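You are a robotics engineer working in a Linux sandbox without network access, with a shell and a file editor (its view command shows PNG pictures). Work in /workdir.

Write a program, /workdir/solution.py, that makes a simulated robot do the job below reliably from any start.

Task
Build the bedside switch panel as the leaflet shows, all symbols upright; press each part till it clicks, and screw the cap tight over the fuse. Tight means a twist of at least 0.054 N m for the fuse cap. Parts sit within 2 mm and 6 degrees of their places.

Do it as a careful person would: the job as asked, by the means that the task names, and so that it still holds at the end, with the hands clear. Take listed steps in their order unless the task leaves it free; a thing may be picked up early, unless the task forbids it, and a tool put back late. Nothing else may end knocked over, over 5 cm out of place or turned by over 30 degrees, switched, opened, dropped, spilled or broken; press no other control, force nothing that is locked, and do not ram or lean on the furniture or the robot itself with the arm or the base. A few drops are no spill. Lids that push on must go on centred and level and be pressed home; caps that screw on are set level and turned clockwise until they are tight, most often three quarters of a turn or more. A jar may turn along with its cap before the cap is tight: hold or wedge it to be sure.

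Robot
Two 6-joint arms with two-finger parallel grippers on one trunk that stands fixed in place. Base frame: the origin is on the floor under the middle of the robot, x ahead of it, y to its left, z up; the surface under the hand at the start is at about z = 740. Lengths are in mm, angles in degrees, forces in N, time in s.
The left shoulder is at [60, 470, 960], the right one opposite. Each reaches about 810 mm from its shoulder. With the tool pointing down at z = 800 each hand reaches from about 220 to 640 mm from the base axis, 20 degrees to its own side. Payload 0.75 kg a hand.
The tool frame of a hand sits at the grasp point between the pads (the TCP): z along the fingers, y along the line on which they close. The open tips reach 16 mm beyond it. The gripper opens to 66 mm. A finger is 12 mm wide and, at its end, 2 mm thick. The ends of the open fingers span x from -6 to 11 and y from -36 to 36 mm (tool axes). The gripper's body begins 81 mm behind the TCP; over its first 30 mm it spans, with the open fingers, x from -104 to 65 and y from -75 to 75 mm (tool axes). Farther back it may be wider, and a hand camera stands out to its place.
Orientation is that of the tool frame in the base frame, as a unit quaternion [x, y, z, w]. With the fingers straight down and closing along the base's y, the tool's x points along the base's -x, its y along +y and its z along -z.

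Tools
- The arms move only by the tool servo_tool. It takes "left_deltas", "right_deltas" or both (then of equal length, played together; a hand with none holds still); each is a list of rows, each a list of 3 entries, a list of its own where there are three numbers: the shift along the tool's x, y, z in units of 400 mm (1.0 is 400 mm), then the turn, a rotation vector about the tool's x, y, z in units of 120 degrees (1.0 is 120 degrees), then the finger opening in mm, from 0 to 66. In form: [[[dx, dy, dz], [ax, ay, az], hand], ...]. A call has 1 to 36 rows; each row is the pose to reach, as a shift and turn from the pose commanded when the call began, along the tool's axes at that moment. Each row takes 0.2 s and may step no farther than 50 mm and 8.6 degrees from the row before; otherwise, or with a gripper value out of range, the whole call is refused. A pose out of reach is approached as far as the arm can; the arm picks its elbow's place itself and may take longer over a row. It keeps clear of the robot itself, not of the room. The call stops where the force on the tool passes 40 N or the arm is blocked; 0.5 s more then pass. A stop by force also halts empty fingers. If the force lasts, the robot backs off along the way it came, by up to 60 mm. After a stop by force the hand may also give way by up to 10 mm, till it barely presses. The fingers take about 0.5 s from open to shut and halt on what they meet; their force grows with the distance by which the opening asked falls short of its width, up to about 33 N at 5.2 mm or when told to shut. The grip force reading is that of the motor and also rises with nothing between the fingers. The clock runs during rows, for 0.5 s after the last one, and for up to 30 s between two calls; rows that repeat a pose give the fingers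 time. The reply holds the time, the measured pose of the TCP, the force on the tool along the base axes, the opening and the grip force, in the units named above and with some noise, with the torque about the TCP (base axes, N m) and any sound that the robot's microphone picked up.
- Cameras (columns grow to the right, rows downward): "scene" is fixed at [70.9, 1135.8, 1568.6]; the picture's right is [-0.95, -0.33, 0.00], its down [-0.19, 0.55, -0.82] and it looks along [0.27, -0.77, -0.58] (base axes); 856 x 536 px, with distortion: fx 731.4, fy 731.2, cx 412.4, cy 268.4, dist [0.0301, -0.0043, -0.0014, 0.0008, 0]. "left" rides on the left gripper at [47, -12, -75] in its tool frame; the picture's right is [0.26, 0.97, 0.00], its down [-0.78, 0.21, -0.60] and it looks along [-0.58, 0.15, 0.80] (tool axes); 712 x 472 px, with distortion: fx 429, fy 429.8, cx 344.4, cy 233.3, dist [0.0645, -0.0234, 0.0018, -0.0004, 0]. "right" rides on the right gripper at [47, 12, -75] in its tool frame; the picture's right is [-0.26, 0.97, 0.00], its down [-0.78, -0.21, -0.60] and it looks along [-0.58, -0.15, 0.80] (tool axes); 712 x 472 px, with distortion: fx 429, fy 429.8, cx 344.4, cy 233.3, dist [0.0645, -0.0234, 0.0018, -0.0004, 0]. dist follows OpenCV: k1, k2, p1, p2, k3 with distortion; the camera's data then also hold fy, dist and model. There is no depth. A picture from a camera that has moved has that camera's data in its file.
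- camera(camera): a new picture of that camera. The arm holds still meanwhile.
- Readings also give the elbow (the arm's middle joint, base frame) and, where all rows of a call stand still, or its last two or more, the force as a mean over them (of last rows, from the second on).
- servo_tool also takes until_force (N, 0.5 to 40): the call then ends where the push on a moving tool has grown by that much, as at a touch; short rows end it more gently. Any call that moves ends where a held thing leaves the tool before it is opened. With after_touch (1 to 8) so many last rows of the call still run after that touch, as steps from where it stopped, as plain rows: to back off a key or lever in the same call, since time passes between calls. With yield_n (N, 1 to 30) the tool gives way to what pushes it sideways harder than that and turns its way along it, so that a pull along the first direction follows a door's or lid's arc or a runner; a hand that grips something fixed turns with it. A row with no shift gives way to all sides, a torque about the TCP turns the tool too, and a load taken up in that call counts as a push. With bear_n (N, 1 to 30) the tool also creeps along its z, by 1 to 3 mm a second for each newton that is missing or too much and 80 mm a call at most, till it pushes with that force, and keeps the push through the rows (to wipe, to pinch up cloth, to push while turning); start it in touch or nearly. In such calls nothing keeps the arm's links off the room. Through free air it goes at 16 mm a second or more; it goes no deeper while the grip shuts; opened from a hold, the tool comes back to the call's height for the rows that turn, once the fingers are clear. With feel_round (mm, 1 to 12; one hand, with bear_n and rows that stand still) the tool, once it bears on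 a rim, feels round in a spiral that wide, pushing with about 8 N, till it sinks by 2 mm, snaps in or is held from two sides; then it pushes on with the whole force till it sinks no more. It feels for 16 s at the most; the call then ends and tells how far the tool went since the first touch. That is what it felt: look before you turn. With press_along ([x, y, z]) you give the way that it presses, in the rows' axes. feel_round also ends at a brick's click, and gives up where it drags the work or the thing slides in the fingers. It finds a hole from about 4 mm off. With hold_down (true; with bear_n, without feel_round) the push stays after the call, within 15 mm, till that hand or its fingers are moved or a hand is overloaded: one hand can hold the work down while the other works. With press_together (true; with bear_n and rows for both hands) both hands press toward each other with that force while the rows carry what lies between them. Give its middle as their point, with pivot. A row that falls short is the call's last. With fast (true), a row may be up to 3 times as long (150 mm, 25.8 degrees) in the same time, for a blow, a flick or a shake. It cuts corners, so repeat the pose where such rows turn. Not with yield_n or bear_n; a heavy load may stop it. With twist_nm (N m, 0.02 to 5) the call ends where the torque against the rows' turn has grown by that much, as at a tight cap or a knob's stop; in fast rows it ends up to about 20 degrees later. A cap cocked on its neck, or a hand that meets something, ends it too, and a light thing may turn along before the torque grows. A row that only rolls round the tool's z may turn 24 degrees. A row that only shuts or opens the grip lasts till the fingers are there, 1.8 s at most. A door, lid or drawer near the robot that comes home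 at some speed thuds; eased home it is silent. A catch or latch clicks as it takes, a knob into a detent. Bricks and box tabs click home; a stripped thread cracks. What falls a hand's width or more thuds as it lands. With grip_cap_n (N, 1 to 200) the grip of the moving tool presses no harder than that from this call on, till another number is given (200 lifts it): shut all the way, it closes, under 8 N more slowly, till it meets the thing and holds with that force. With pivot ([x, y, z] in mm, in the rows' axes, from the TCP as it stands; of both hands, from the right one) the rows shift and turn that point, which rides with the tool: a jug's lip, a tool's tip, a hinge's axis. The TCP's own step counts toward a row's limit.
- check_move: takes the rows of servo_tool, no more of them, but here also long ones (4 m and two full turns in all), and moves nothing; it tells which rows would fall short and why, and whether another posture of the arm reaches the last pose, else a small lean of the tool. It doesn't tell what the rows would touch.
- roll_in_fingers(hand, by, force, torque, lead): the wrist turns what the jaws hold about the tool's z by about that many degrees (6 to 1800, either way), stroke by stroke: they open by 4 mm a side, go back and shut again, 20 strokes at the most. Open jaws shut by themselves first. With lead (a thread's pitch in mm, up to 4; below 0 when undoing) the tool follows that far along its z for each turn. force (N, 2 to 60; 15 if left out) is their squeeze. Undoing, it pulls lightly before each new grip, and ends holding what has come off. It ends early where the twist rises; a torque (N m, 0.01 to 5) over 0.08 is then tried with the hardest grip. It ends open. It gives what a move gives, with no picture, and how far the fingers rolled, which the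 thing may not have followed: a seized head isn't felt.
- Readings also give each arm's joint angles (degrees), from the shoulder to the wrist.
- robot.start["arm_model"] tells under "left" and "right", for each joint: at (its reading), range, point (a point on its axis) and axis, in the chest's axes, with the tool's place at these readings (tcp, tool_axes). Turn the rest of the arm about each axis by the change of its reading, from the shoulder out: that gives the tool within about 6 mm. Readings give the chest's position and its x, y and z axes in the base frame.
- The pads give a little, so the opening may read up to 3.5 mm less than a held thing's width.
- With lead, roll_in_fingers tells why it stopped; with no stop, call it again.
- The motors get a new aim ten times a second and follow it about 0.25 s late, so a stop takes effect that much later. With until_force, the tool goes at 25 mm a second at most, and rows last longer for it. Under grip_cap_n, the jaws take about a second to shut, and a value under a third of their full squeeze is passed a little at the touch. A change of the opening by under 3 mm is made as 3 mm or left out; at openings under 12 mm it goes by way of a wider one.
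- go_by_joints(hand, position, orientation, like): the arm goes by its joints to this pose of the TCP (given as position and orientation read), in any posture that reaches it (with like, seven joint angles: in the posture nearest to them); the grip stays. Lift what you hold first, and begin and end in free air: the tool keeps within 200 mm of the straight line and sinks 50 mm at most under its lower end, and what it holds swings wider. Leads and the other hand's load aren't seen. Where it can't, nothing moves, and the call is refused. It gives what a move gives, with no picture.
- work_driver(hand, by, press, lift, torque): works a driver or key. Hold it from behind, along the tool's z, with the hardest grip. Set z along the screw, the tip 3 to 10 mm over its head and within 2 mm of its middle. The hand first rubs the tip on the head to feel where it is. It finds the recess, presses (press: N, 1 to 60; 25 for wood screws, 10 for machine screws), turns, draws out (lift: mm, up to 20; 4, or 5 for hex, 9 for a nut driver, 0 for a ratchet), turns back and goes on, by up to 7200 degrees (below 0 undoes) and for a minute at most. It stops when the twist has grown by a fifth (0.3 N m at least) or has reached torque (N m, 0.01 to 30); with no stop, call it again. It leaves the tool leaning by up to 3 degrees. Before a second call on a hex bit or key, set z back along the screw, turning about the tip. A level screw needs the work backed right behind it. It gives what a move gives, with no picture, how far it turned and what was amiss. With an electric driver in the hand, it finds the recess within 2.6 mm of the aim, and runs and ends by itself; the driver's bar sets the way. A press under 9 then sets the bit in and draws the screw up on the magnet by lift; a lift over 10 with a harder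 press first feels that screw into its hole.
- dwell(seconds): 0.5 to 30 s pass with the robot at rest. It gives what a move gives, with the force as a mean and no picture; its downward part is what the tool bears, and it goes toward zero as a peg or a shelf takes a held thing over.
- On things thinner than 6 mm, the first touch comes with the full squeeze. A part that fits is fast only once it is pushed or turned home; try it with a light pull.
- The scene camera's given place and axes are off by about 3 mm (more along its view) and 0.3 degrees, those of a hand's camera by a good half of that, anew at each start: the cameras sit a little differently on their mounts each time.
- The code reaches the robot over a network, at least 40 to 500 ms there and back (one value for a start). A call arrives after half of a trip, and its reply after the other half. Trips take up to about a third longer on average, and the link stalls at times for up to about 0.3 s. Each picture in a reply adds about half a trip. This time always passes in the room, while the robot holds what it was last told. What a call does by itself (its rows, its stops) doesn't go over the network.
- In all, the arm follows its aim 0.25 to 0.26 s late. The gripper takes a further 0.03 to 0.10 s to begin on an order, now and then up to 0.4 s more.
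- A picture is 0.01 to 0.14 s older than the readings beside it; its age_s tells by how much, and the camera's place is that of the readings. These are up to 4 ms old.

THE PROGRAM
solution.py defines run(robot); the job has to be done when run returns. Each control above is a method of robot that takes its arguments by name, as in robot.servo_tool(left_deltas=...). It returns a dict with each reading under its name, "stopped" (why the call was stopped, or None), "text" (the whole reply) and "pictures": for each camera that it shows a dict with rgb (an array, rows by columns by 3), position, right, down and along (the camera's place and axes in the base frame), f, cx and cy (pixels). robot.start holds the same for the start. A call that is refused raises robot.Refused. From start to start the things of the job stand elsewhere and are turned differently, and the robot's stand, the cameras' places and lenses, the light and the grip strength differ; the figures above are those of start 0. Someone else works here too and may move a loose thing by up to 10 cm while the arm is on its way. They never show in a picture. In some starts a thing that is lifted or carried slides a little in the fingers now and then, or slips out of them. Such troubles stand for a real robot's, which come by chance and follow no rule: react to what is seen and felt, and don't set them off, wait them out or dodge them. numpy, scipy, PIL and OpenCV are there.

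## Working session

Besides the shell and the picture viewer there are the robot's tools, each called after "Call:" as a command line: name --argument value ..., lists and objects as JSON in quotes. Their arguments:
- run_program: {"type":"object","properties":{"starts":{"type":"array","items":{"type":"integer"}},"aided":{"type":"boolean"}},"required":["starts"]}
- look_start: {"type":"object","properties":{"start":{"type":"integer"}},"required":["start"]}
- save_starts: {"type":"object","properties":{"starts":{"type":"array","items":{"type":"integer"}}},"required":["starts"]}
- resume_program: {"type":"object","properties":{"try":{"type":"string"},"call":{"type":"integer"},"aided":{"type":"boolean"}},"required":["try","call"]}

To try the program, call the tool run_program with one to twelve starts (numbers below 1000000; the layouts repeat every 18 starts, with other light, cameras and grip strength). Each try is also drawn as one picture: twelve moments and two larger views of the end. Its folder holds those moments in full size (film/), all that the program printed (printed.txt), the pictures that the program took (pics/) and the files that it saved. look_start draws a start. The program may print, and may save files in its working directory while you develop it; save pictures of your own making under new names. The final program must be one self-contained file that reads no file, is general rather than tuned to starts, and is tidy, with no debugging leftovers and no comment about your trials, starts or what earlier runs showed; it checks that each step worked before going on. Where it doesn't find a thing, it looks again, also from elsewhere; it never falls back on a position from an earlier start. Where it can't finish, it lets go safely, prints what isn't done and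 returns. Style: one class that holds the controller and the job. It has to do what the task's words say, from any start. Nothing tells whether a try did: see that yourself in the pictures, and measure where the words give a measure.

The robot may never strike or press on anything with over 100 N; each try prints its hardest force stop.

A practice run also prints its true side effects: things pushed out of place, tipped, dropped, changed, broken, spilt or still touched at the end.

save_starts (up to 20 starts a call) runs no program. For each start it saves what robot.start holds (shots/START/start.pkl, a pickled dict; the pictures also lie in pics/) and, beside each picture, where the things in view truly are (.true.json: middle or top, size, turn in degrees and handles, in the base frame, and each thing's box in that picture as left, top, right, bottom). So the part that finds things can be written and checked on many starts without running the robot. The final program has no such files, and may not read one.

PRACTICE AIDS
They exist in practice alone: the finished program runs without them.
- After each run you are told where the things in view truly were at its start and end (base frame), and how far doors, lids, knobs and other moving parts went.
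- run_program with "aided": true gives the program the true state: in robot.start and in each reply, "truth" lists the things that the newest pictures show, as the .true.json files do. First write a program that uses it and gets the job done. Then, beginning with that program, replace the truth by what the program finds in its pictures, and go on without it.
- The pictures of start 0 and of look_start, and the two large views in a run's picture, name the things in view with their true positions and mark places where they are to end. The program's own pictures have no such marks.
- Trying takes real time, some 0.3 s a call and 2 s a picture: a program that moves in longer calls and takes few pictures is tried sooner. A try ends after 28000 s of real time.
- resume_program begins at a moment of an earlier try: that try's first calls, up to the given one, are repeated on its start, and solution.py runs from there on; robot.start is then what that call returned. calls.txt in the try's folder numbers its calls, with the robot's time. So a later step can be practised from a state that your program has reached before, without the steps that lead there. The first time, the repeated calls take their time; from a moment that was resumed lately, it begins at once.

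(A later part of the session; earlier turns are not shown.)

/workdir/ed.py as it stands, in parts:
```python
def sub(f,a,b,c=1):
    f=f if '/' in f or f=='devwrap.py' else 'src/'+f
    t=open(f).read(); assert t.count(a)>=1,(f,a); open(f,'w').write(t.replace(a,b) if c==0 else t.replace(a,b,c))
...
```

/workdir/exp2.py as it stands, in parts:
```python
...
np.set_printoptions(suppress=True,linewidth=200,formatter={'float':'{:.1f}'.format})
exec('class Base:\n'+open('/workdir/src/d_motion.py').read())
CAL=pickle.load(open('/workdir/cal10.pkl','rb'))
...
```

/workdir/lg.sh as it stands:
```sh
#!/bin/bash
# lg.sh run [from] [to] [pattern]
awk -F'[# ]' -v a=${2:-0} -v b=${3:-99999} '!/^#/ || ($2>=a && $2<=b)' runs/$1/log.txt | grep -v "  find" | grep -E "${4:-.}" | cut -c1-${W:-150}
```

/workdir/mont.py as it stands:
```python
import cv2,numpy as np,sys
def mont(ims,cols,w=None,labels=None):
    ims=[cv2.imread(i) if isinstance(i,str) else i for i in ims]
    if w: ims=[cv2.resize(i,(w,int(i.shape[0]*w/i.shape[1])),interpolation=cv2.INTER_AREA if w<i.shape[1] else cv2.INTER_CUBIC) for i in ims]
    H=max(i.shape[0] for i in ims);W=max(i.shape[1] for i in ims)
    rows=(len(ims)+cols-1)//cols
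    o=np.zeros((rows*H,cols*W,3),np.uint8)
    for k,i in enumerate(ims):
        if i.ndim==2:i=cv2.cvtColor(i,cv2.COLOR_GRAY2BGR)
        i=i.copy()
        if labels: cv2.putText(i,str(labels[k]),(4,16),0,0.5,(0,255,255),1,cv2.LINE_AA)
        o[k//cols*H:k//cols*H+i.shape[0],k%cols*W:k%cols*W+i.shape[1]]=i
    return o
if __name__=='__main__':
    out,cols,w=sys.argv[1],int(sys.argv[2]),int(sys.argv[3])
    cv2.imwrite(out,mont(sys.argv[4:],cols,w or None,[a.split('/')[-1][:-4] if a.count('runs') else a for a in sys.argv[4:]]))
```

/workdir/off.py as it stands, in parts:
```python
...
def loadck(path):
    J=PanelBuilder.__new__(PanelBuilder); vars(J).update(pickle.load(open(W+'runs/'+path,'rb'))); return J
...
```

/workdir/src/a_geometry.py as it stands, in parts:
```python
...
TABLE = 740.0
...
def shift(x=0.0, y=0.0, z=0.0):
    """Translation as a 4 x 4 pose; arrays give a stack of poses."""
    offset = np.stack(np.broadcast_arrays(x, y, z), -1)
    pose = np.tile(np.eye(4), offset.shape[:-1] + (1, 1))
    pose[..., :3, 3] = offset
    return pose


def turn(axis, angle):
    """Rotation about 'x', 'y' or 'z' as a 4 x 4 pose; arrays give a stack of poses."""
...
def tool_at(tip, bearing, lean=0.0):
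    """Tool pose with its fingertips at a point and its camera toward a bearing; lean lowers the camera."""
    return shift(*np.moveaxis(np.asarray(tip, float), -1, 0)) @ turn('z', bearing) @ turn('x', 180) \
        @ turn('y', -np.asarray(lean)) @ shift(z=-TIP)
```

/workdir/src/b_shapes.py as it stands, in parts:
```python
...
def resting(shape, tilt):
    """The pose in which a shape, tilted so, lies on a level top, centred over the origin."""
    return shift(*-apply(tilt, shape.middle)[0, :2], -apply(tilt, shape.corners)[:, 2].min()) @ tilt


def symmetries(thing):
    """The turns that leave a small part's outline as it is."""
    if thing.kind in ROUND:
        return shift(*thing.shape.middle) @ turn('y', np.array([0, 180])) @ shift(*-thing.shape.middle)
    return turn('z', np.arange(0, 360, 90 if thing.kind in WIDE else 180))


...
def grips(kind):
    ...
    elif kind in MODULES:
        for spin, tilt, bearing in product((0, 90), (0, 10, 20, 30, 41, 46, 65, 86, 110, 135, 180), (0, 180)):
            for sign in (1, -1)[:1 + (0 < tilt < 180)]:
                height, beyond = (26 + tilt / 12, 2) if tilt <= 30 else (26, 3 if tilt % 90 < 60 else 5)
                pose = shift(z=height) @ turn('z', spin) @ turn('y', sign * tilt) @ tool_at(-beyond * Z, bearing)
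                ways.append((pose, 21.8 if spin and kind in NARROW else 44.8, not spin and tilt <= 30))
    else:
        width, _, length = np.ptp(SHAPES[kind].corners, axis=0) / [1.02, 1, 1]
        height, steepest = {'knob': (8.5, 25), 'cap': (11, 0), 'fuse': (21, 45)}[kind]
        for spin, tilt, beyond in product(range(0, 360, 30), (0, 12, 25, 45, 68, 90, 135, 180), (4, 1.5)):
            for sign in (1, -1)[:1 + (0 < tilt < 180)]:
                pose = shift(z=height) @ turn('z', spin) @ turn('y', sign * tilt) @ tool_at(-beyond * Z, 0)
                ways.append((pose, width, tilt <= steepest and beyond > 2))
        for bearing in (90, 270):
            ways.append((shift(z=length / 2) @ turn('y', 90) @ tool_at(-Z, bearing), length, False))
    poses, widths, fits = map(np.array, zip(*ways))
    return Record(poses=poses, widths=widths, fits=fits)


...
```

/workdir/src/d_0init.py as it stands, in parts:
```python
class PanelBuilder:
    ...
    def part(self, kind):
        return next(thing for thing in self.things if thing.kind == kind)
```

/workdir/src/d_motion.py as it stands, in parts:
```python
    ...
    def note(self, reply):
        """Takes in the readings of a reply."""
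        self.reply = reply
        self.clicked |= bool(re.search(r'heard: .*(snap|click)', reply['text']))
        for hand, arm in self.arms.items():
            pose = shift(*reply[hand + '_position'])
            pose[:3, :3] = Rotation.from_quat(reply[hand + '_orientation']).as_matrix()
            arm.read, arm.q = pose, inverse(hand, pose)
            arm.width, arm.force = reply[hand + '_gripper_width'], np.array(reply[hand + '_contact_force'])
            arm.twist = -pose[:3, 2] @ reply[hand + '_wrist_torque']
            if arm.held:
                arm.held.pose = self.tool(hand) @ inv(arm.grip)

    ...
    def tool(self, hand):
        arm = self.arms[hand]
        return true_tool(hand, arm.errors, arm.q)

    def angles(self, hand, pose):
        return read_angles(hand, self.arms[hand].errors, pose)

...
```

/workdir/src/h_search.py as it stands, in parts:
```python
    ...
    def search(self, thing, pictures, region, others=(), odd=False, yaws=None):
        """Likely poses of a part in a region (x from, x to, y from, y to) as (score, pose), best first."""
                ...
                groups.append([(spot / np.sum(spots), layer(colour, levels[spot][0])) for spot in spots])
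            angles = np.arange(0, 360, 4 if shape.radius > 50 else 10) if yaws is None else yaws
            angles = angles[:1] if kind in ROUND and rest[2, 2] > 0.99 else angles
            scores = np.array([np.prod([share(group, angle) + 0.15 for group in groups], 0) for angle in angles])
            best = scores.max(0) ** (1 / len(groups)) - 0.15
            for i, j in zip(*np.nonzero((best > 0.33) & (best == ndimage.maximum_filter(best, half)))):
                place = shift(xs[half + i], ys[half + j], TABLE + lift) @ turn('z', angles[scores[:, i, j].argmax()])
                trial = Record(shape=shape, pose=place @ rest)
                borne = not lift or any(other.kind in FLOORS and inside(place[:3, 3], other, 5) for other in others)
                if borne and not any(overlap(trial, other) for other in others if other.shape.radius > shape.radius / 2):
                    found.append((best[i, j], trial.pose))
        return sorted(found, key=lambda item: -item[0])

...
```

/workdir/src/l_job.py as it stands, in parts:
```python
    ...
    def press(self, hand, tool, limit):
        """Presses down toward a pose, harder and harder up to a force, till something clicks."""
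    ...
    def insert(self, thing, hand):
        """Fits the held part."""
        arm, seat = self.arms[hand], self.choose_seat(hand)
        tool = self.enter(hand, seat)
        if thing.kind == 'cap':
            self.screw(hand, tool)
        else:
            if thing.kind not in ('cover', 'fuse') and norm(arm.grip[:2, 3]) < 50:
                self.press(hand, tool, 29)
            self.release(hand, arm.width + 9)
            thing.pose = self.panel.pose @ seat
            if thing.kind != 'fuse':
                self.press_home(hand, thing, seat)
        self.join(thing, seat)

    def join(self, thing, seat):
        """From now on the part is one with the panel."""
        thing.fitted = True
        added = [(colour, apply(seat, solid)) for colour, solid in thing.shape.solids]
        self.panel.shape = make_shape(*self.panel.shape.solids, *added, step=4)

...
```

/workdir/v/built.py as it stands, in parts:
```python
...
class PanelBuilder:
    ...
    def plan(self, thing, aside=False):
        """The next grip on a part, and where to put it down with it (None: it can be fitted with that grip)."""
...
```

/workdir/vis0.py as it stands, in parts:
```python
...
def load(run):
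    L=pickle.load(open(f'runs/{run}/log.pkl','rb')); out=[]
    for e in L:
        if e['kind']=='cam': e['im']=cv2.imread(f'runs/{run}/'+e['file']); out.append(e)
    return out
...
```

```bash
cd /workdir && W=190 ./lg.sh 045_start10 784 880
```

```text
#784    press_on [56.2 -35.0 87.3] gap 0.9 False
#784 ==== knob real 1098 sim 1246
#784   plan knob right lean 22 q [35.0 63.0 45.0 -14.0 56.0 -143.0] -> [508.8 -148.5 11.7] y60.0 t90.0 3.2s
#786   observe knob True 0.63/78 [617.5 -128.2 11.7] y6.0 t90.0  moved 2.0 1.6 | true knob d=[2.1 5.0 0.7] y85 t87 z736.0
#786   plan knob right lean 22 q [35.0 64.0 44.0 -15.0 57.0 -141.0] -> [508.8 -148.5 11.7] y60.0 t90.0 3.1s
#795   hold knob w 22.0 0.74/66 [0.7 -1.4 -2.8 -1.1 0.1 1.1] | true knob d=[3.4 2.6 -2.9] y140 t87 z758.0
#797     slide push 0.0 miss [0.7 -1.2 0.2] F [2.1 0.6 3.2] w 22.0
#799 ==== take knob real 1127 sim 1279
#799   plan knob right lean 22 q [31.0 43.0 87.0 18.0 36.0 139.0] -> [508.8 -148.5 11.7] y60.0 t90.0 3.0s
#801   observe knob True 0.62/76 [509.6 -148.2 11.7] y62.3 t90.0  moved 1.4 2.3 | true knob d=[3.1 3.1 0.7] y134 t83 z735.0
#801   plan knob right lean 22 q [31.0 43.0 86.0 19.0 37.0 136.0] -> [508.8 -148.5 11.7] y60.0 t90.0 3.1s
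#807   hold knob w 22.2 0.78/82 [2.8 0.2 -1.8 -2.1 -6.6 -1.4] | true knob d=[2.3 3.8 -1.7] y133 t83 z760.0
#810     slide push 0.0 miss [-0.4 -0.6 -1.1] F [-6.8 -4.5 2.8] w 22.2
#812 ==== take knob real 1149 sim 1301
#812   plan knob right lean 22 q [31.0 43.0 87.0 18.0 36.0 139.0] -> [508.8 -148.5 11.7] y60.0 t90.0 2.2s
#814   observe knob True 0.74/73 [505.6 -148.7 11.7] y61.2 t90.0  moved 2.9 1.2 | true knob d=[2.0 4.8 0.7] y139 t87 z736.0
#814   plan knob right lean 22 q [31.0 42.0 87.0 19.0 36.0 138.0] -> [508.8 -148.5 11.7] y60.0 t90.0 2.3s
#821   hold knob w 22.0 0.64/78 [0.9 -0.9 0.2 -0.5 -2.0 4.6] | true knob d=[3.4 3.8 -0.7] y141 t88 z758.0
#823     slide push 0.0 miss [0.5 0.7 1.1] F [-0.6 -0.3 2.7] w 22.0
#825 ==== take knob real 1166 sim 1319
#825   plan knob right lean 22 q [31.0 43.0 86.0 18.0 36.0 140.0] -> [508.8 -148.5 11.7] y60.0 t90.0 3.8s
#827   observe knob True 0.58/72 [508.6 -151.1 11.7] y57.8 t90.0  moved 3.4 2.2 | true knob d=[3.6 2.5 0.7] y129 t83 z735.0
#827   plan knob right lean 22 q [31.0 42.0 88.0 17.0 35.0 142.0] -> [508.8 -148.5 11.7] y60.0 t90.0 3.4s
#835   hold knob w 22.1 0.65/73 [1.6 0.4 -1.1 0.9 1.2 -3.0] | true knob d=[1.0 2.5 -2.4] y131 t83 z758.0
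#837     slide push 0.0 miss [-0.0 -0.8 -1.9] F [-4.0 -2.4 4.4] w 22.1
#839 ==== take knob real 1190 sim 1343
#839   plan knob right lean 22 q [31.0 43.0 87.0 18.0 36.0 139.0] -> [508.8 -148.5 11.7] y60.0 t90.0 3.3s
#841   observe knob True 0.64/85 [509.7 -148.4 11.7] y61.7 t90.0  moved 1.2 1.7 | true knob d=[3.1 3.0 0.7] y134 t83 z735.0
#841   plan knob right lean 22 q [31.0 43.0 86.0 19.0 37.0 137.0] -> [508.8 -148.5 11.7] y60.0 t90.0 3.3s
#849   hold knob w 22.2 0.63/75 [0.2 -1.2 -1.1 -1.0 0.5 0.7] | true knob d=[3.1 1.8 -1.1] y132 t83 z758.0
#852     slide push 0.0 miss [0.8 0.7 0.2] F [-6.4 -3.4 3.1] w 22.2
#854 !! SETBACK <run_path>.Setback: no grip leads to its seat
#854 ==== take knob real 1213 sim 1366
#854   plan knob right lean 22 q [31.0 43.0 86.0 18.0 36.0 140.0] -> [508.8 -148.5 11.7] y60.0 t90.0 3.2s
#856   observe knob True 0.64/94 [512.8 -146.0 11.7] y59.2 t90.0  moved 3.8 0.8 | true knob d=[2.0 5.6 -0.3] y146 t89 z734.0
#856   plan knob right lean 22 q [31.0 43.0 85.0 17.0 36.0 141.0] -> [497.5 -155.0 11.7] y-0.0 t90.0 2.8s
#865   hold knob w 22.2 0.27/79 [4.5 0.3 -2.7 0.5 1.5 -0.8] | true knob d=[0.3 3.8 -3.4] y87 t89 z756.0
#867     slide push 0.0 miss [-0.1 -0.0 0.8] F [1.9 1.5 2.0] w 22.2
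#869 ==== take knob real 1246 sim 1397
#869   plan knob right lean 22 q [42.0 42.0 88.0 -27.0 40.0 -116.0] -> [461.3 -147.6 11.7] y80.0 t90.0 3.3s
#871   observe knob True 0.78/85 [507.3 -155.1 15.0] y166.6 t180.0 known moved 10.5 90.8 | true knob d=[2.3 3.9 0.5] y134 t180 z740.0
#871 !! SETBACK <run_path>.Setback: there is no way to take it
#877   observe knob True 0.69/270 [507.1 -154.9 15.0] y76.4 t180.0 known moved 0.3 4.8 | true knob d=[2.1 4.1 0.5] y134 t180 z740.0
#877 ==== take knob real 1271 sim 1418
#877 !! SETBACK <run_path>.Setback: there is no way to take it
```

```bash
cd /workdir && cat off.py && cat show.py && python3 show.py 045_start10 786r 801r 871r 877r
```

```text
"offline helpers"
import sys,pickle,time,glob,json
import numpy as np
W='/workdir/'
def build(extra=''):
    fs=sorted(glob.glob(W+'src/*.py')); out=''
    for f in fs:
        t=open(f).read()
        if t.startswith('    #') and 'class PanelBuilder' not in out: out+='\nclass PanelBuilder:\n'
        out+=t
    return out
exec(compile(build(),'built','exec'))
open(W+'v/built.py','w').write(build())
np.set_printoptions(suppress=True,linewidth=200,precision=2)
from mont import mont
NAME={'switch panel base':'base','grid frame':'frame','cover plate':'cover','fuse block':'block','light switch':'light','lamp switch':'lamp','cooling switch':'cooling','privacy switch':'privacy','housekeeping switch':'housekeeping','charger module':'charger','socket module':'socket','fuse holder':'holder','fan regulator':'regulator','regulator knob':'knob','fuse cap':'cap','fuse':'fuse'}
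def pose_of(t):
    k=NAME[t['name']]; c=SHAPES[k].corners
    R=turn('z',t['yaw'])@turn('y',-t['tilt'])
    return shift(*t['centre'])@R@shift(z=-t['size'][2]/2) if t['tilt']>10 else shift(*t['centre'][:2],t['foot_top_z'][0])@R
def true_things(i):
    import truth as T
    ts=T.truth(i%18)
    for f in glob.glob(W+'runs/011_start%d/log.pkl'%(i%18)):
        for e in pickle.load(open(f,'rb')):
            for t in e['truth']:
                if not any(o['name']==t['name'] and norm(np.subtract(o['centre'],t['centre']))<15 for o in ts): ts.append(t)
    return [Record(kind=NAME[t['name']],pose=pose_of(t),t=t) for t in ts if t['name'] in NAME]
def draw(J,p,things,cam=None,s=1):
    cam=J.camera(p) if cam is None else cam
    im=cv2.resize(np.clip(p.rgb[...,::-1],0,255).astype(np.uint8),None,fx=s,fy=s,interpolation=cv2.INTER_CUBIC).copy()
    for t in things:
        i=J.seen_edges(p,cam,t,t.pose,[])
        for u in project(p,cam,apply(t.pose,t.shape.points[i])): cv2.circle(im,tuple(np.round(((u+.5)*s-.5)*16).astype(int)),10,(255,0,255),-1,cv2.LINE_AA,4)
    c,_=cv2.findContours(cv2.resize(p.mask,None,fx=s,fy=s).astype(np.uint8),cv2.RETR_LIST,cv2.CHAIN_APPROX_SIMPLE); cv2.drawContours(im,c,-1,(0,255,255))
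    return im
def survey(i,run='011'):
    start=pickle.load(open(W+f'shots/{i}/start.pkl','rb')); J=PanelBuilder(Record(start=start)); ps=[]
    for e in pickle.load(open(W+f'runs/{run}_start{i}/log.pkl','rb')):
        J.note(e['r']); ps.append(J.develop(e['h'],dict(e['pic'],rgb=cv2.imread(W+f'runs/{run}_start{i}/'+e['file'])[...,::-1])))
    return J,ps,start
COL={'mat':(60,110,60),'dark':(90,40,90),'black':(40,40,40),'slate':(200,140,110),'grey':(170,170,170),'steel':(200,200,120),'white':(255,255,255),'gold':(0,140,200),'wood':(130,180,230),'brown':(30,60,130),'red':(0,0,255),'yellow':(0,255,255),'green':(0,255,0),'blue':(255,0,0)}
def classes(p):
    L=np.array([likeness(p.tone,c) for c in COL]); k=L.argmax(0); m=L.max(0)[...,None]
    return np.uint8((np.array(list(COL.values()))[k]*m+(1-m)*[255,0,255])*p.mask[...,None])

def loadck(path):
    J=PanelBuilder.__new__(PanelBuilder); vars(J).update(pickle.load(open(W+'runs/'+path,'rb'))); return J
def loadpic(run,n,J=None,own=True):
    """picture n of a run; with own, J's arms/things are set as at that time"""
    e=pickle.load(open(W+f'runs/{run}/d/{n:04d}.pkl','rb'))
    if J is None: J=PanelBuilder.__new__(PanelBuilder); own=True
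    if own:
        J.things=[Record(shape=SHAPES[t.kind],**vars(t)) for t in e['things']]; J.panel,J.block,*J.parts=J.things
        J.arms=e['arms']
        for a in J.arms.values(): a.held=J.things[a.held] if isinstance(a.held,int) and not isinstance(a.held,bool) else None
    else: J.arms[e['hand']].width=e['arms'][e['hand']].width
    p=J.develop(e['hand'],dict(e['shot'],rgb=cv2.imread(W+f'runs/{run}/d/{n:04d}.png')[...,::-1])); p.n=n; p.truth=e['truth']
    return J,p
def picnums(run): return sorted(int(f[-8:-4]) for f in glob.glob(W+f'runs/{run}/d/*.png'))
def rebuild(J):
    """panel shape with the fitted parts"""
    for t in J.parts:
        if t.fitted: J.join(t,t.seat)
    for h,a in J.arms.items():
        if a.held is not None: a.held.pose=J.tool(h)@inv(a.grip)
def drawfit(J,p,t,pose,others=(),s=2,im=None,col=(255,0,255)):
    cam=J.camera(p)
    if im is None: im=cv2.resize(np.clip(p.rgb[...,::-1],0,255).astype(np.uint8),None,fx=s,fy=s,interpolation=cv2.INTER_CUBIC).copy()
    i=J.seen_edges(p,cam,t,pose,others)
    for u in project(p,cam,apply(pose,t.shape.points[i])): cv2.circle(im,tuple(np.round(((u+.5)*s-.5)*16).astype(int)),20,col,-1,cv2.LINE_AA,4)
    return im
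def mapim(J,without=None):
    T=J.terrain(without); h=T.heights; im=cv2.applyColorMap(np.uint8(np.clip(h*3,0,255)),cv2.COLORMAP_JET); im[h==0]=(60,60,60); im[(h==0)&J.mat]=(60,110,60)
    im=im[:270,60:-60][::-1,::-1]; return cv2.resize(im,None,fx=2,fy=2,interpolation=cv2.INTER_NEAREST)
"show.py run n1 n2 ...: pictures with believed outlines -> v/m.png"
from off import *
run=sys.argv[1]; fs=[]
for n in sys.argv[2:]:
    raw=n.endswith('r'); n=int(n.rstrip('r'))
    J,p=loadpic(run,n)
    for a_h,a in J.arms.items():
        if a.held is not None: a.held.pose=J.tool(a_h)@inv(a.grip)
    for t in J.parts:
        if t.fitted: t.pose=J.panel.pose@t.seat
    im=draw(J,p,[] if raw else [t for t in J.things if t.pose is not None]); fs.append('v/%d.png'%n); cv2.imwrite(fs[-1],im)
import subprocess; subprocess.run(['python3','mont.py','v/m.png',str(min(len(fs),3 if len(fs)!=4 else 2)),'712' if len(fs) in(1,2,4) else '600']+fs)
```

View /workdir/v/m.png

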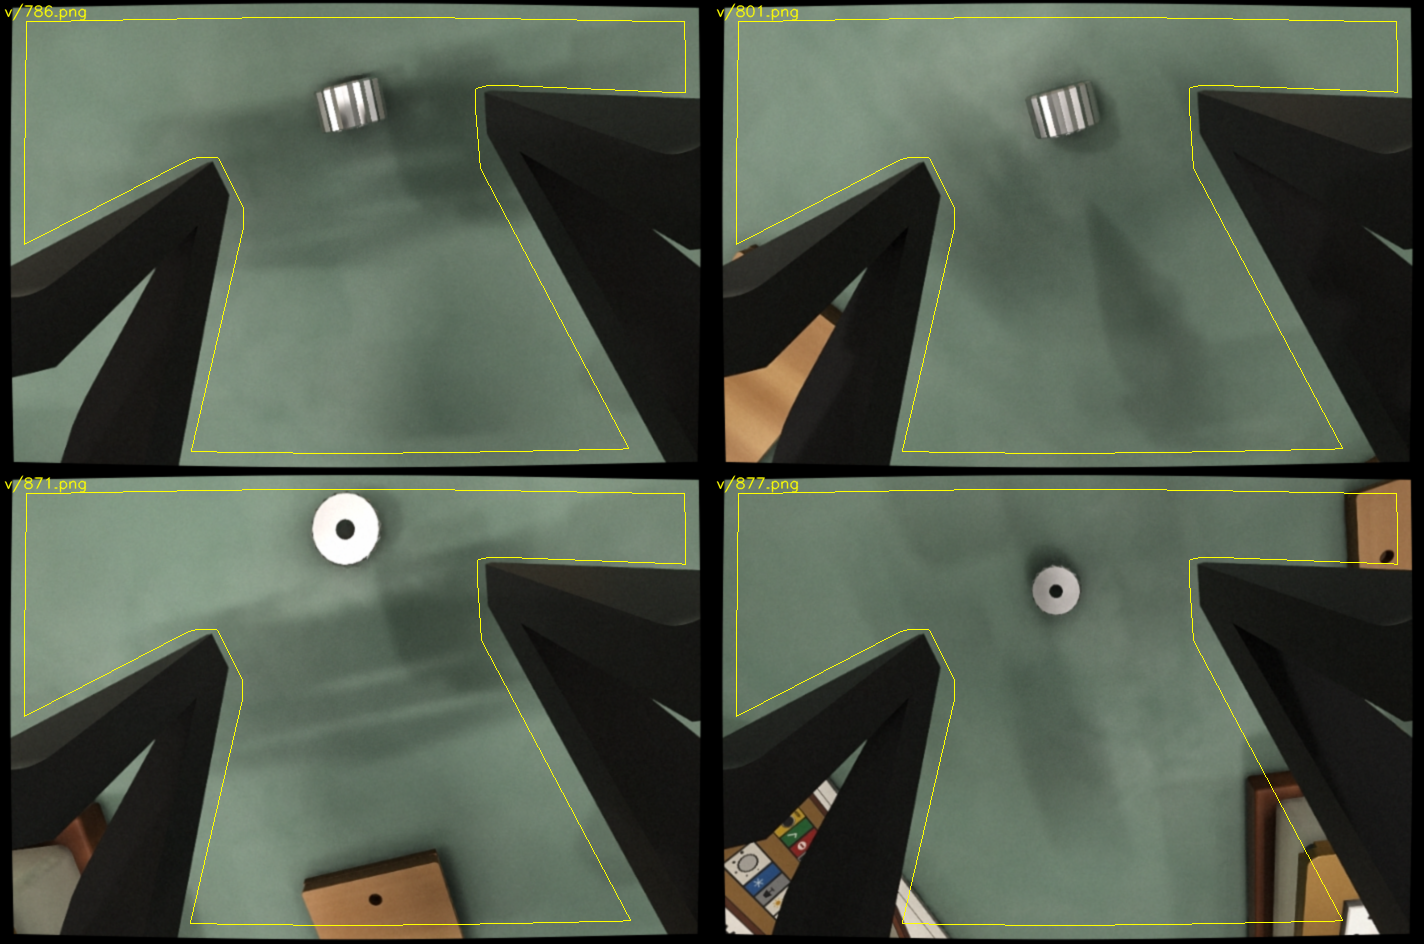

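```bash
cd /workdir && W=150 ./lg.sh 045_start3 534 562 'plan|observe|SETB|===='; W=130 ./lg.sh 045_start3 766 815 | head -50; W=150 ./lg.sh 045_start0 84 110; W=150 ./lg.sh 045_start8 241 256
```

```text
#534 ==== cover real 731 sim 888
#534 !! SETBACK <run_path>.Setback: there is no way to take it
#541   observe knob True 0.69/272 [609.7 -222.0 6.7] y80.6 t35.0 known moved 5.4 61.0 | true knob d=[4.0 -6.2 0.9] y-159 t33 z737.0
#541   plan knob right lean 10 q [21.0 62.0 43.0 11.0 70.0 -65.0] -> [415.0 -170.0 0.0] y-80.0 t0.0 2.1s
#541 ==== take knob real 746 sim 905
#541   plan knob right lean 10 q [21.0 62.0 43.0 11.0 70.0 -65.0] -> [415.0 -170.0 0.0] y-80.0 t0.0 2.0s
#543   observe knob True 0.85/56 [610.4 -222.7 6.7] y75.0 t35.0 known moved 1.0 5.6 | true knob d=[4.3 -6.9 0.9] y-159 t33 z737.0
#543   plan knob right lean 10 q [21.0 61.0 45.0 10.0 68.0 -59.0] -> [415.0 -170.0 0.0] y-80.0 t0.0 2.1s
#554 ==== take cover real 769 sim 931
#554   plan cover right lean 12 q [15.0 49.0 71.0 15.0 56.0 104.0] -> None 0.0s
#556   observe cover True 0.90/220 [574.3 -279.8 0.0] y81.2 t0.0  moved 0.3 0.1 | true cover d=[4.3 -6.8 -0.2] y82 t0 z740.0
#556   plan cover right lean 12 q [15.0 49.0 71.0 15.0 56.0 104.0] -> None 0.0s
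#562 ==== insert cover real 776 sim 940
#766 ==== insert knob real 1101 sim 1211
#768   hold knob w 22.1 0.38/79 [5.8 -1.3 0.6 -5.0 -8.0 2.0] | true knob d=[0.2 -6.2 5.5] y146 t35 z817.0
#768   aim 0.83/471 panel moved [0.1 0.0 2.7 -0.1 0.1 0.4]
#769     slide push 0.0 miss [-3.1 1.5 2.3] F [-8.5 -11.3 5.1] w 22.1
#770     slide push 0.0 miss [-2.7 1.7 2.3] F [-10.3 -12.0 5.6] w 22.1
#771     slide push 0.0 miss [-1.4 2.0 2.2] F [-4.0 -3.6 7.5] w 22.1
#772     slide push 0.0 miss [3.8 2.7 7.8] F [-2.8 -3.7 11.8] w 22.1
#773     wiggle 4 miss [4.7 2.6 7.2] F [-1.3 -3.6 15.7]
#774     wiggle 4 miss [6.3 2.8 6.2] F [1.4 2.0 14.4]
#776   hold knob w 22.1 0.72/72 [-2.6 -0.1 -1.6 -0.6 2.4 0.8] | true knob d=[7.0 -4.8 4.0] y146 t13 z824.0
#776   aim 0.81/599 panel moved [-0.2 -0.1 2.9 -0.4 0.3 -0.1]
#777     slide push 0.0 miss [0.6 0.5 1.4] F [7.9 11.0 -2.4] w 22.1
#778     slide push 0.0 miss [-0.3 -0.1 0.5] F [-5.7 -7.7 1.0] w 22.1
#779     slide push 0.0 miss [0.7 1.4 7.2] F [-5.0 -6.8 9.1] w 22.1
#780     wiggle 4 miss [2.1 3.0 6.4] F [1.3 3.9 16.8]
#781     wiggle 4 miss [3.1 1.8 0.5] F [2.9 5.9 11.5]
#782     slide push 0.0 miss [2.9 1.6 4.5] F [6.8 8.7 0.1] w 22.1
#783     wiggle 4 miss [2.7 1.5 4.3] F [4.6 7.0 11.2]
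#784     wiggle 4 miss [2.6 1.6 4.1] F [1.3 1.9 13.6]
#786   hold knob w 22.1 0.76/61 [-0.2 -0.3 0.7 -1.8 0.3 3.5] | true knob d=[6.8 -3.9 3.9] y145 t11 z831.0
#786   aim 0.80/659 panel moved [1.3 -0.9 2.9 -0.5 0.3 -0.4]
#787     slide push 0.0 miss [1.8 1.8 -1.1] F [0.2 -1.0 3.5] w 22.1
#788     slide push 0.0 miss [-0.3 -0.4 -0.4] F [4.6 6.9 -3.5] w 22.1
#789     slide push 0.0 miss [0.7 1.7 7.0] F [-0.6 1.6 13.2] w 22.1
#790     wiggle 4 miss [0.7 1.7 7.0] F [-4.1 -5.2 16.0]
#791     wiggle 4 miss [1.0 2.2 6.9] F [-4.4 -5.7 15.1]
#793   hold knob w 22.1 0.81/70 [0.2 -0.2 -0.6 -0.5 0.1 -0.6] | true knob d=[6.9 -4.8 3.4] y140 t11 z828.0
#793   aim 0.82/546 panel moved [0.3 0.2 2.8 -0.2 0.1 0.1]
#794     slide push 0.0 miss [-1.0 0.1 -0.2] F [-6.2 -9.3 0.7] w 22.1
#795     slide push 0.0 miss [0.3 0.3 -1.1] F [7.0 11.5 -3.4] w 22.1
#796     slide push 0.0 miss [1.1 0.5 2.5] F [6.5 11.2 -2.8] w 22.1
#797     slide push 0.0 miss [1.9 1.0 1.8] F [2.1 4.3 4.4] w 22.1
#798     slide push 0.0 miss [1.9 1.0 3.9] F [-2.8 -5.2 5.7] w 22.1
#799     wiggle 4 miss [1.9 1.0 3.7] F [-4.9 -7.5 11.3]
#800     wiggle 4 miss [1.7 1.0 3.5] F [-3.3 -6.0 8.3]
#802   hold knob w 22.1 0.89/68 [-0.5 -0.5 0.9 -1.7 -0.1 1.5] | true knob d=[6.9 -4.8 4.2] y142 t9 z831.0
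#802   aim 0.80/556 panel moved [1.1 -0.9 2.6 -0.3 0.1 -0.5]
#803     slide push 0.0 miss [-0.9 -0.1 -0.1] F [-6.0 -10.1 2.1] w 22.1
#804     slide push 0.0 miss [0.0 1.8 1.8] F [-0.5 -2.1 -1.5] w 22.1
#805     slide push 0.0 miss [0.6 0.6 -0.5] F [6.5 11.3 -0.9] w 22.1
#806     slide push 0.0 miss [1.1 1.5 7.0] F [-0.8 1.7 16.3] w 22.1
#807     wiggle 4 miss [-0.1 1.9 -2.4] F [-1.9 -3.5 9.7]
#808     slide push 0.0 miss [0.0 1.7 2.1] F [4.9 10.2 0.6] w 22.1
#809     slide push 2.0 miss [0.3 0.4 3.5] F [-10.8 -13.9 12.5] w 22.1
#810     slide push 9.0 miss [0.3 0.4 3.3] F [-5.9 -7.2 22.4] w 22.1
#811     slide push 16.0 miss [0.6 -0.0 2.3] F [0.4 2.2 24.7] w 22.1
#812     heard: snap
#812     slide push 23.0 miss [0.4 -0.2 -0.3] F [-2.9 -1.4 30.3] w 22.4
#815 ==== clearing the hands real 1242 sim 1302
#85   drag left [60.1 -72.0 53.2] -> [396.1 13.0 0.0] y-101.6 t0.0
#85 ==== take regulator real 188 sim 196
#85   plan regulator right lean 0 q [50.0 40.0 85.0 -1.0 53.0 38.0] -> [340.0 -140.0 0.0] y0.0 t0.0 0.3s
#88   observe regulator True 0.85/145 [376.1 -106.2 0.0] y-169.1 t0.0 known moved 0.1 0.0 | true regulator d=[-3.9 -1.2 0.0] y-169 t0 z740.0
#88   plan regulator right lean 0 q [50.0 40.0 85.0 -1.0 53.0 38.0] -> [340.0 -140.0 0.0] y0.0 t0.0 0.4s
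#95    STOPPED stopped in row 17 (right hand): the held thing left the tool; the commanded pose is now the measured one
#95 !! SETBACK <run_path>.Setback: it slipped out of the fingers
#95   drag left [60.1 -72.0 53.2] -> [396.1 13.0 0.0] y-101.6 t0.0
#95 ==== take regulator real 200 sim 219
#95   plan regulator right lean 10 q [54.0 34.0 89.0 -12.0 60.0 -58.0] -> [355.0 -140.0 0.0] y0.0 t0.0 0.3s
#97   observe regulator False 0.43/83 [355.9 -127.2 35.4] y-63.6 t0.5 known moved 0.0 0.0 | true regulator d=[-13.3 12.9 35.4] y-102 t0 z740.0
#107   observe regulator True 0.86/214 [364.8 -141.3 0.0] y-102.3 t0.0 known moved 0.2 0.1 | true regulator d=[-4.2 -1.3 0.0] y-102 t0 z740.0
#107   plan regulator right lean 10 q [50.0 40.0 86.0 -6.0 62.0 -26.0] -> [340.0 -140.0 0.0] y100.0 t0.0 0.3s
#109   observe regulator True 0.84/119 [364.8 -141.3 0.0] y-102.3 t0.0 known moved 0.1 0.0 | true regulator d=[-4.2 -1.3 0.0] y-102 t0 z740.0
#109   plan regulator right lean 10 q [50.0 40.0 86.0 -6.0 62.0 -26.0] -> [340.0 -140.0 0.0] y100.0 t0.0 0.5s
#241 calibrate 4 share 0.80 ['[378.6 42.3 0.0] y-78.5 t0.0']
#241 ==== frame real 367 sim 455
#241   plan frame left lean 0 q [11.0 51.0 68.0 1.0 61.0 -153.0] -> None 0.0s
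#244   observe frame True 0.83/377 [574.3 366.6 -0.0] y-165.7 t0.0  moved 0.6 0.1 | true frame d=[2.3 5.6 0.4] y-166 t0 z740.0
#244   plan frame left lean 0 q [11.0 51.0 68.0 1.0 61.0 -153.0] -> None 0.0s
#251 !! SETBACK <run_path>.Setback: the fingers missed it
#251 ==== take frame real 378 sim 478
#251   plan frame left lean 0 q [11.0 51.0 68.0 1.0 61.0 -153.0] -> None 0.0s
#253   observe frame True 0.83/402 [580.5 356.0 -0.0] y-166.0 t0.0  moved 12.2 0.2 | true frame d=[1.5 5.0 0.4] y-166 t0 z740.0
#253   plan frame left lean 0 q [13.0 48.0 73.0 1.0 59.0 -151.0] -> None 0.0s
#256 ==== insert frame real 382 sim 484
```

```bash
cd /workdir && W=150 ./lg.sh 045_start3 543 554; W=150 ./lg.sh 045_start3 758 767;  python3 show.py 045_start3 543 760 768 776
```

```text
#543   observe knob True 0.85/56 [610.4 -222.7 6.7] y75.0 t35.0 known moved 1.0 5.6 | true knob d=[4.3 -6.9 0.9] y-159 t33 z737.0
#543   plan knob right lean 10 q [21.0 61.0 45.0 10.0 68.0 -59.0] -> [415.0 -170.0 0.0] y-80.0 t0.0 2.1s
#550   hold knob w 22.4 0.80/51 [1.8 -0.4 -2.6 -0.4 -0.4 -1.1] | true knob d=[4.5 -5.1 -1.4] y50 t4 z759.0
#552     slide push 0.0 miss [-0.7 0.2 -0.3] F [-5.5 -3.0 3.6] w 22.4
#554 ==== take cover real 769 sim 931
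#554   plan cover right lean 12 q [15.0 49.0 71.0 15.0 56.0 104.0] -> None 0.0s
#758    press_on [56.2 -35.0 87.3] gap -0.0 False
#758 ==== knob real 1093 sim 1200
#758   plan knob right lean 12 q [35.0 37.0 97.0 18.0 43.0 -79.0] -> None 0.1s
#760   observe knob True 0.59/92 [414.7 -167.0 6.7] y89.9 t35.0 known moved 7.3 170.4 | true knob d=[4.7 -6.3 5.9] y50 t0 z740.0
#760   plan knob right lean 10 q [36.0 36.0 98.0 14.0 42.0 -65.0] -> None 0.1s
#766 ==== insert knob real 1101 sim 1211
```

View /workdir/v/m.png

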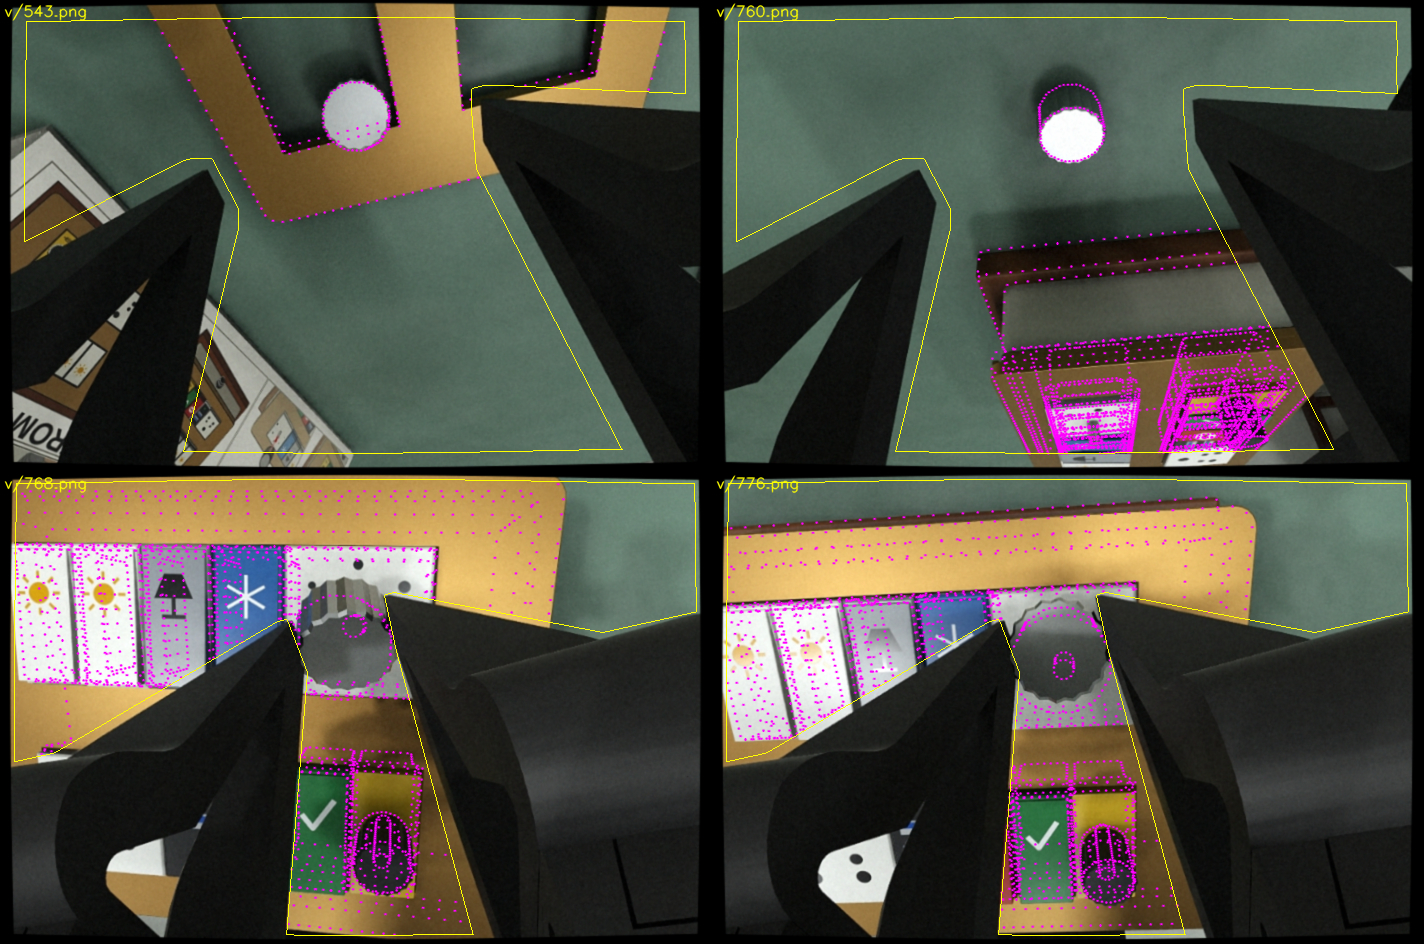

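```bash
cd /workdir && W=150 ./lg.sh 045_start8 200 243 'observe|calib|drag|===='; sed -n '243,256p' runs/045_start8/calls.txt; python3 - <<'E'
import pickle
for n in (244,253):
    e=pickle.load(open(f'/workdir/runs/045_start8/d/{n:04d}.pkl','rb'))
    print([(t['name'],t['centre'],t['yaw']) for t in e['truth'] if 'frame' in t['name']])
E
python3 show.py 045_start8 244 253
```

```text
#208   drag left [73.1 72.0 53.2] -> [379.9 41.2 0.0] y-76.5 t0.0
#208 ==== take base real 327 sim 395
#208   drag left [73.1 72.0 53.2] -> [379.9 41.2 0.0] y-76.5 t0.0
#211   observe base True 0.81/84 [395.1 118.1 -0.0] y-45.9 t0.0  moved 0.8 0.1 | true base d=[3.7 4.7 -0.0] y-46 t0 z740.0
#211   drag left [73.1 72.0 53.2] -> [380.1 41.5 0.0] y-76.7 t0.0
#224   observe base True 0.63/462 [378.3 42.3 -0.0] y-78.4 t0.0  moved 2.0 1.7 | true base d=[3.8 4.2 -0.0] y-79 t0 z740.0
#241 calibrate 4 share 0.80 ['[378.6 42.3 0.0] y-78.5 t0.0']
#241 ==== frame real 367 sim 455
243 466.7 s servo_tool
244 466.9 s camera
245 468.2 s servo_tool
246 469.9 s servo_tool
247 470.9 s servo_tool
248 472.0 s servo_tool
249 473.5 s servo_tool
250 476.3 s servo_tool
251 477.5 s servo_tool
252 479.0 s servo_tool
253 479.1 s camera
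254 480.6 s servo_tool
255 482.3 s servo_tool
256 484.2 s servo_tool
[('grid frame', [572.0, 361.0, 745.0], -166.0)]
[('grid frame', [579.0, 351.0, 745.0], -166.0)]
```

View /workdir/v/m.png

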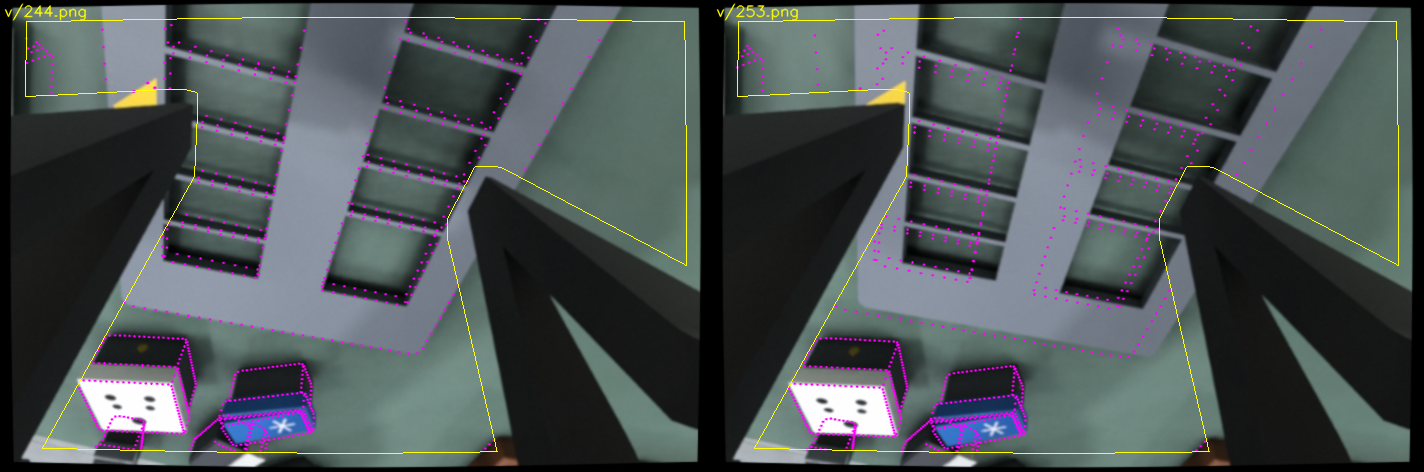

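```bash
cd /workdir && cat ed.py && cp -r src src_bak_045 && python3 - <<'E'
from ed import *
sub('src/d_motion.py',"""        self.clicked |= bool(re.search(r'heard: .*(snap|click)', reply['text']))
""","""        for sound in re.findall('snap|click|pop', ' '.join(re.findall('heard: .*', reply['text']))):
            self.clicked = sound != 'pop'
""")
sub('src/l_job.py',"self.press(hand, tool, 29)","self.press(hand, tool, 22)")
sub('src/b_shapes.py',"""'fuse': (21, 45)}[kind]
        for spin, tilt, beyond in product(range(0, 360, 30), (0, 12, 25, 45, 68, 90, 135, 180), (4, 1.5)):
            for sign in (1, -1)[:1 + (0 < tilt < 180)]:
                pose = shift(z=height) @ turn('z', spin) @ turn('y', sign * tilt) @ tool_at(-beyond * Z, 0)
                ways.append((pose, width, tilt <= steepest and beyond > 2))
""","""'fuse': (21, 49)}[kind]
        for spin, tilt, beyond in product(range(0, 360, 30), (0, 12, 25, 41, 49, 68, 90, 131, 139, 180), (4, 1.5)):
            for sign in (1, -1)[:1 + (0 < tilt < 180)]:
                pose = shift(z=height if tilt <= 90 else length - height) @ turn('z', spin) @ turn('y', sign * tilt)
                ways.append((pose @ tool_at(-beyond * Z, 0), width, tilt <= steepest and (beyond > 2 or tilt > 40)))
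""")
sub('src/h_search.py',"""                borne = not lift or any(""","""                borne = not lift and not 0.5 < rest[2, 2] < 0.9 or any(""")
E
grep -n "borne" src/h_search.py
cat > t.py <<'E'
from off import *
J=loadck('045_start10/ck_784.pkl'); J.setbacks=0
k=J.part('knob')
for name,pose in (('lying',k.pose.copy()),('down',shift(507,-155,TABLE)@resting(k.shape,turn('y',180))),('lying other',k.pose@symmetries(k)[1])):
    k.pose=pose
    for i in range(5):
        t0=time.time(); p=J.plan(k); tool=k.pose@p.grip
        print(name,p.hand,'lean %.0f'%np.degrees(np.arccos(-tool[2,2])),J.angles(p.hand,tool).round(),None if p.spot is None else (p.spot[:3,3].round(),np.degrees(np.arccos(p.spot[2,2])).round(),J.angles(p.hand,p.spot@p.grip).round()),'%.1fs'%(time.time()-t0))
        if p.spot is None: break
        k.pose=p.spot
E
python3 t.py
```

```text
def sub(f,a,b,c=1):
    f=f if '/' in f or f=='devwrap.py' else 'src/'+f
    t=open(f).read(); assert t.count(a)>=1,(f,a); open(f,'w').write(t.replace(a,b) if c==0 else t.replace(a,b,c))
def cut(f,a,b,new):
    "replace from the start of a up to the start of b (None: end of file)"
    f=f if '/' in f or f=='devwrap.py' else 'src/'+f
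    t=open(f).read(); i=t.index(a); j=len(t) if b is None else t.index(b,i+1); open(f,'w').write(t[:i]+new+t[j:])
63:                borne = not lift and not 0.5 < rest[2, 2] < 0.9 or any(other.kind in FLOORS and inside(place[:3, 3], other, 5) for other in others)
64:                if borne and not any(overlap(trial, other) for other in others if other.shape.radius > shape.radius / 2):
lying right lean 41 [  38.   55.   70.  -50.   30. -107.] (array([ 460., -125.,  740.]), np.float64(0.0), array([  27.,   44.,  101.,   88.,   41., -128.])) 5.4s
lying right lean 25 [ 34.  43.  90.  31.  38. -68.] None 0.1s
down right lean 49 [ 48.  45.  99. -94.  38. 132.] (array([ 437., -218.,  752.]), np.float64(90.0), array([22., 60., 60., 25., 96., 39.])) 3.9s
down right lean 49 [ 54.  40. 111. -81.  52. 144.] (array([ 430., -185.,  740.]), np.float64(0.0), array([ 21.,  42., 101.,  59.,  51.,  57.])) 4.2s
down right lean 25 [ 48.  38. 100. -41.  42. 101.] None 0.1s
lying other right lean 41 [ 38.  55.  70. -50.  30.  73.] (array([ 454., -180.,  752.]), np.float64(90.0), array([ 52.,  48.,  85., -51.,  64., 126.])) 4.2s
lying other right lean 41 [21. 60. 60. 33. 88. 53.] (array([ 445., -170.,  740.]), np.float64(0.0), array([  22.,   41.,  109.,   90.,   44., -136.])) 4.0s
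lying other right lean 25 [ 47.  39.  98. -40.  39.  90.] None 0.1s
```

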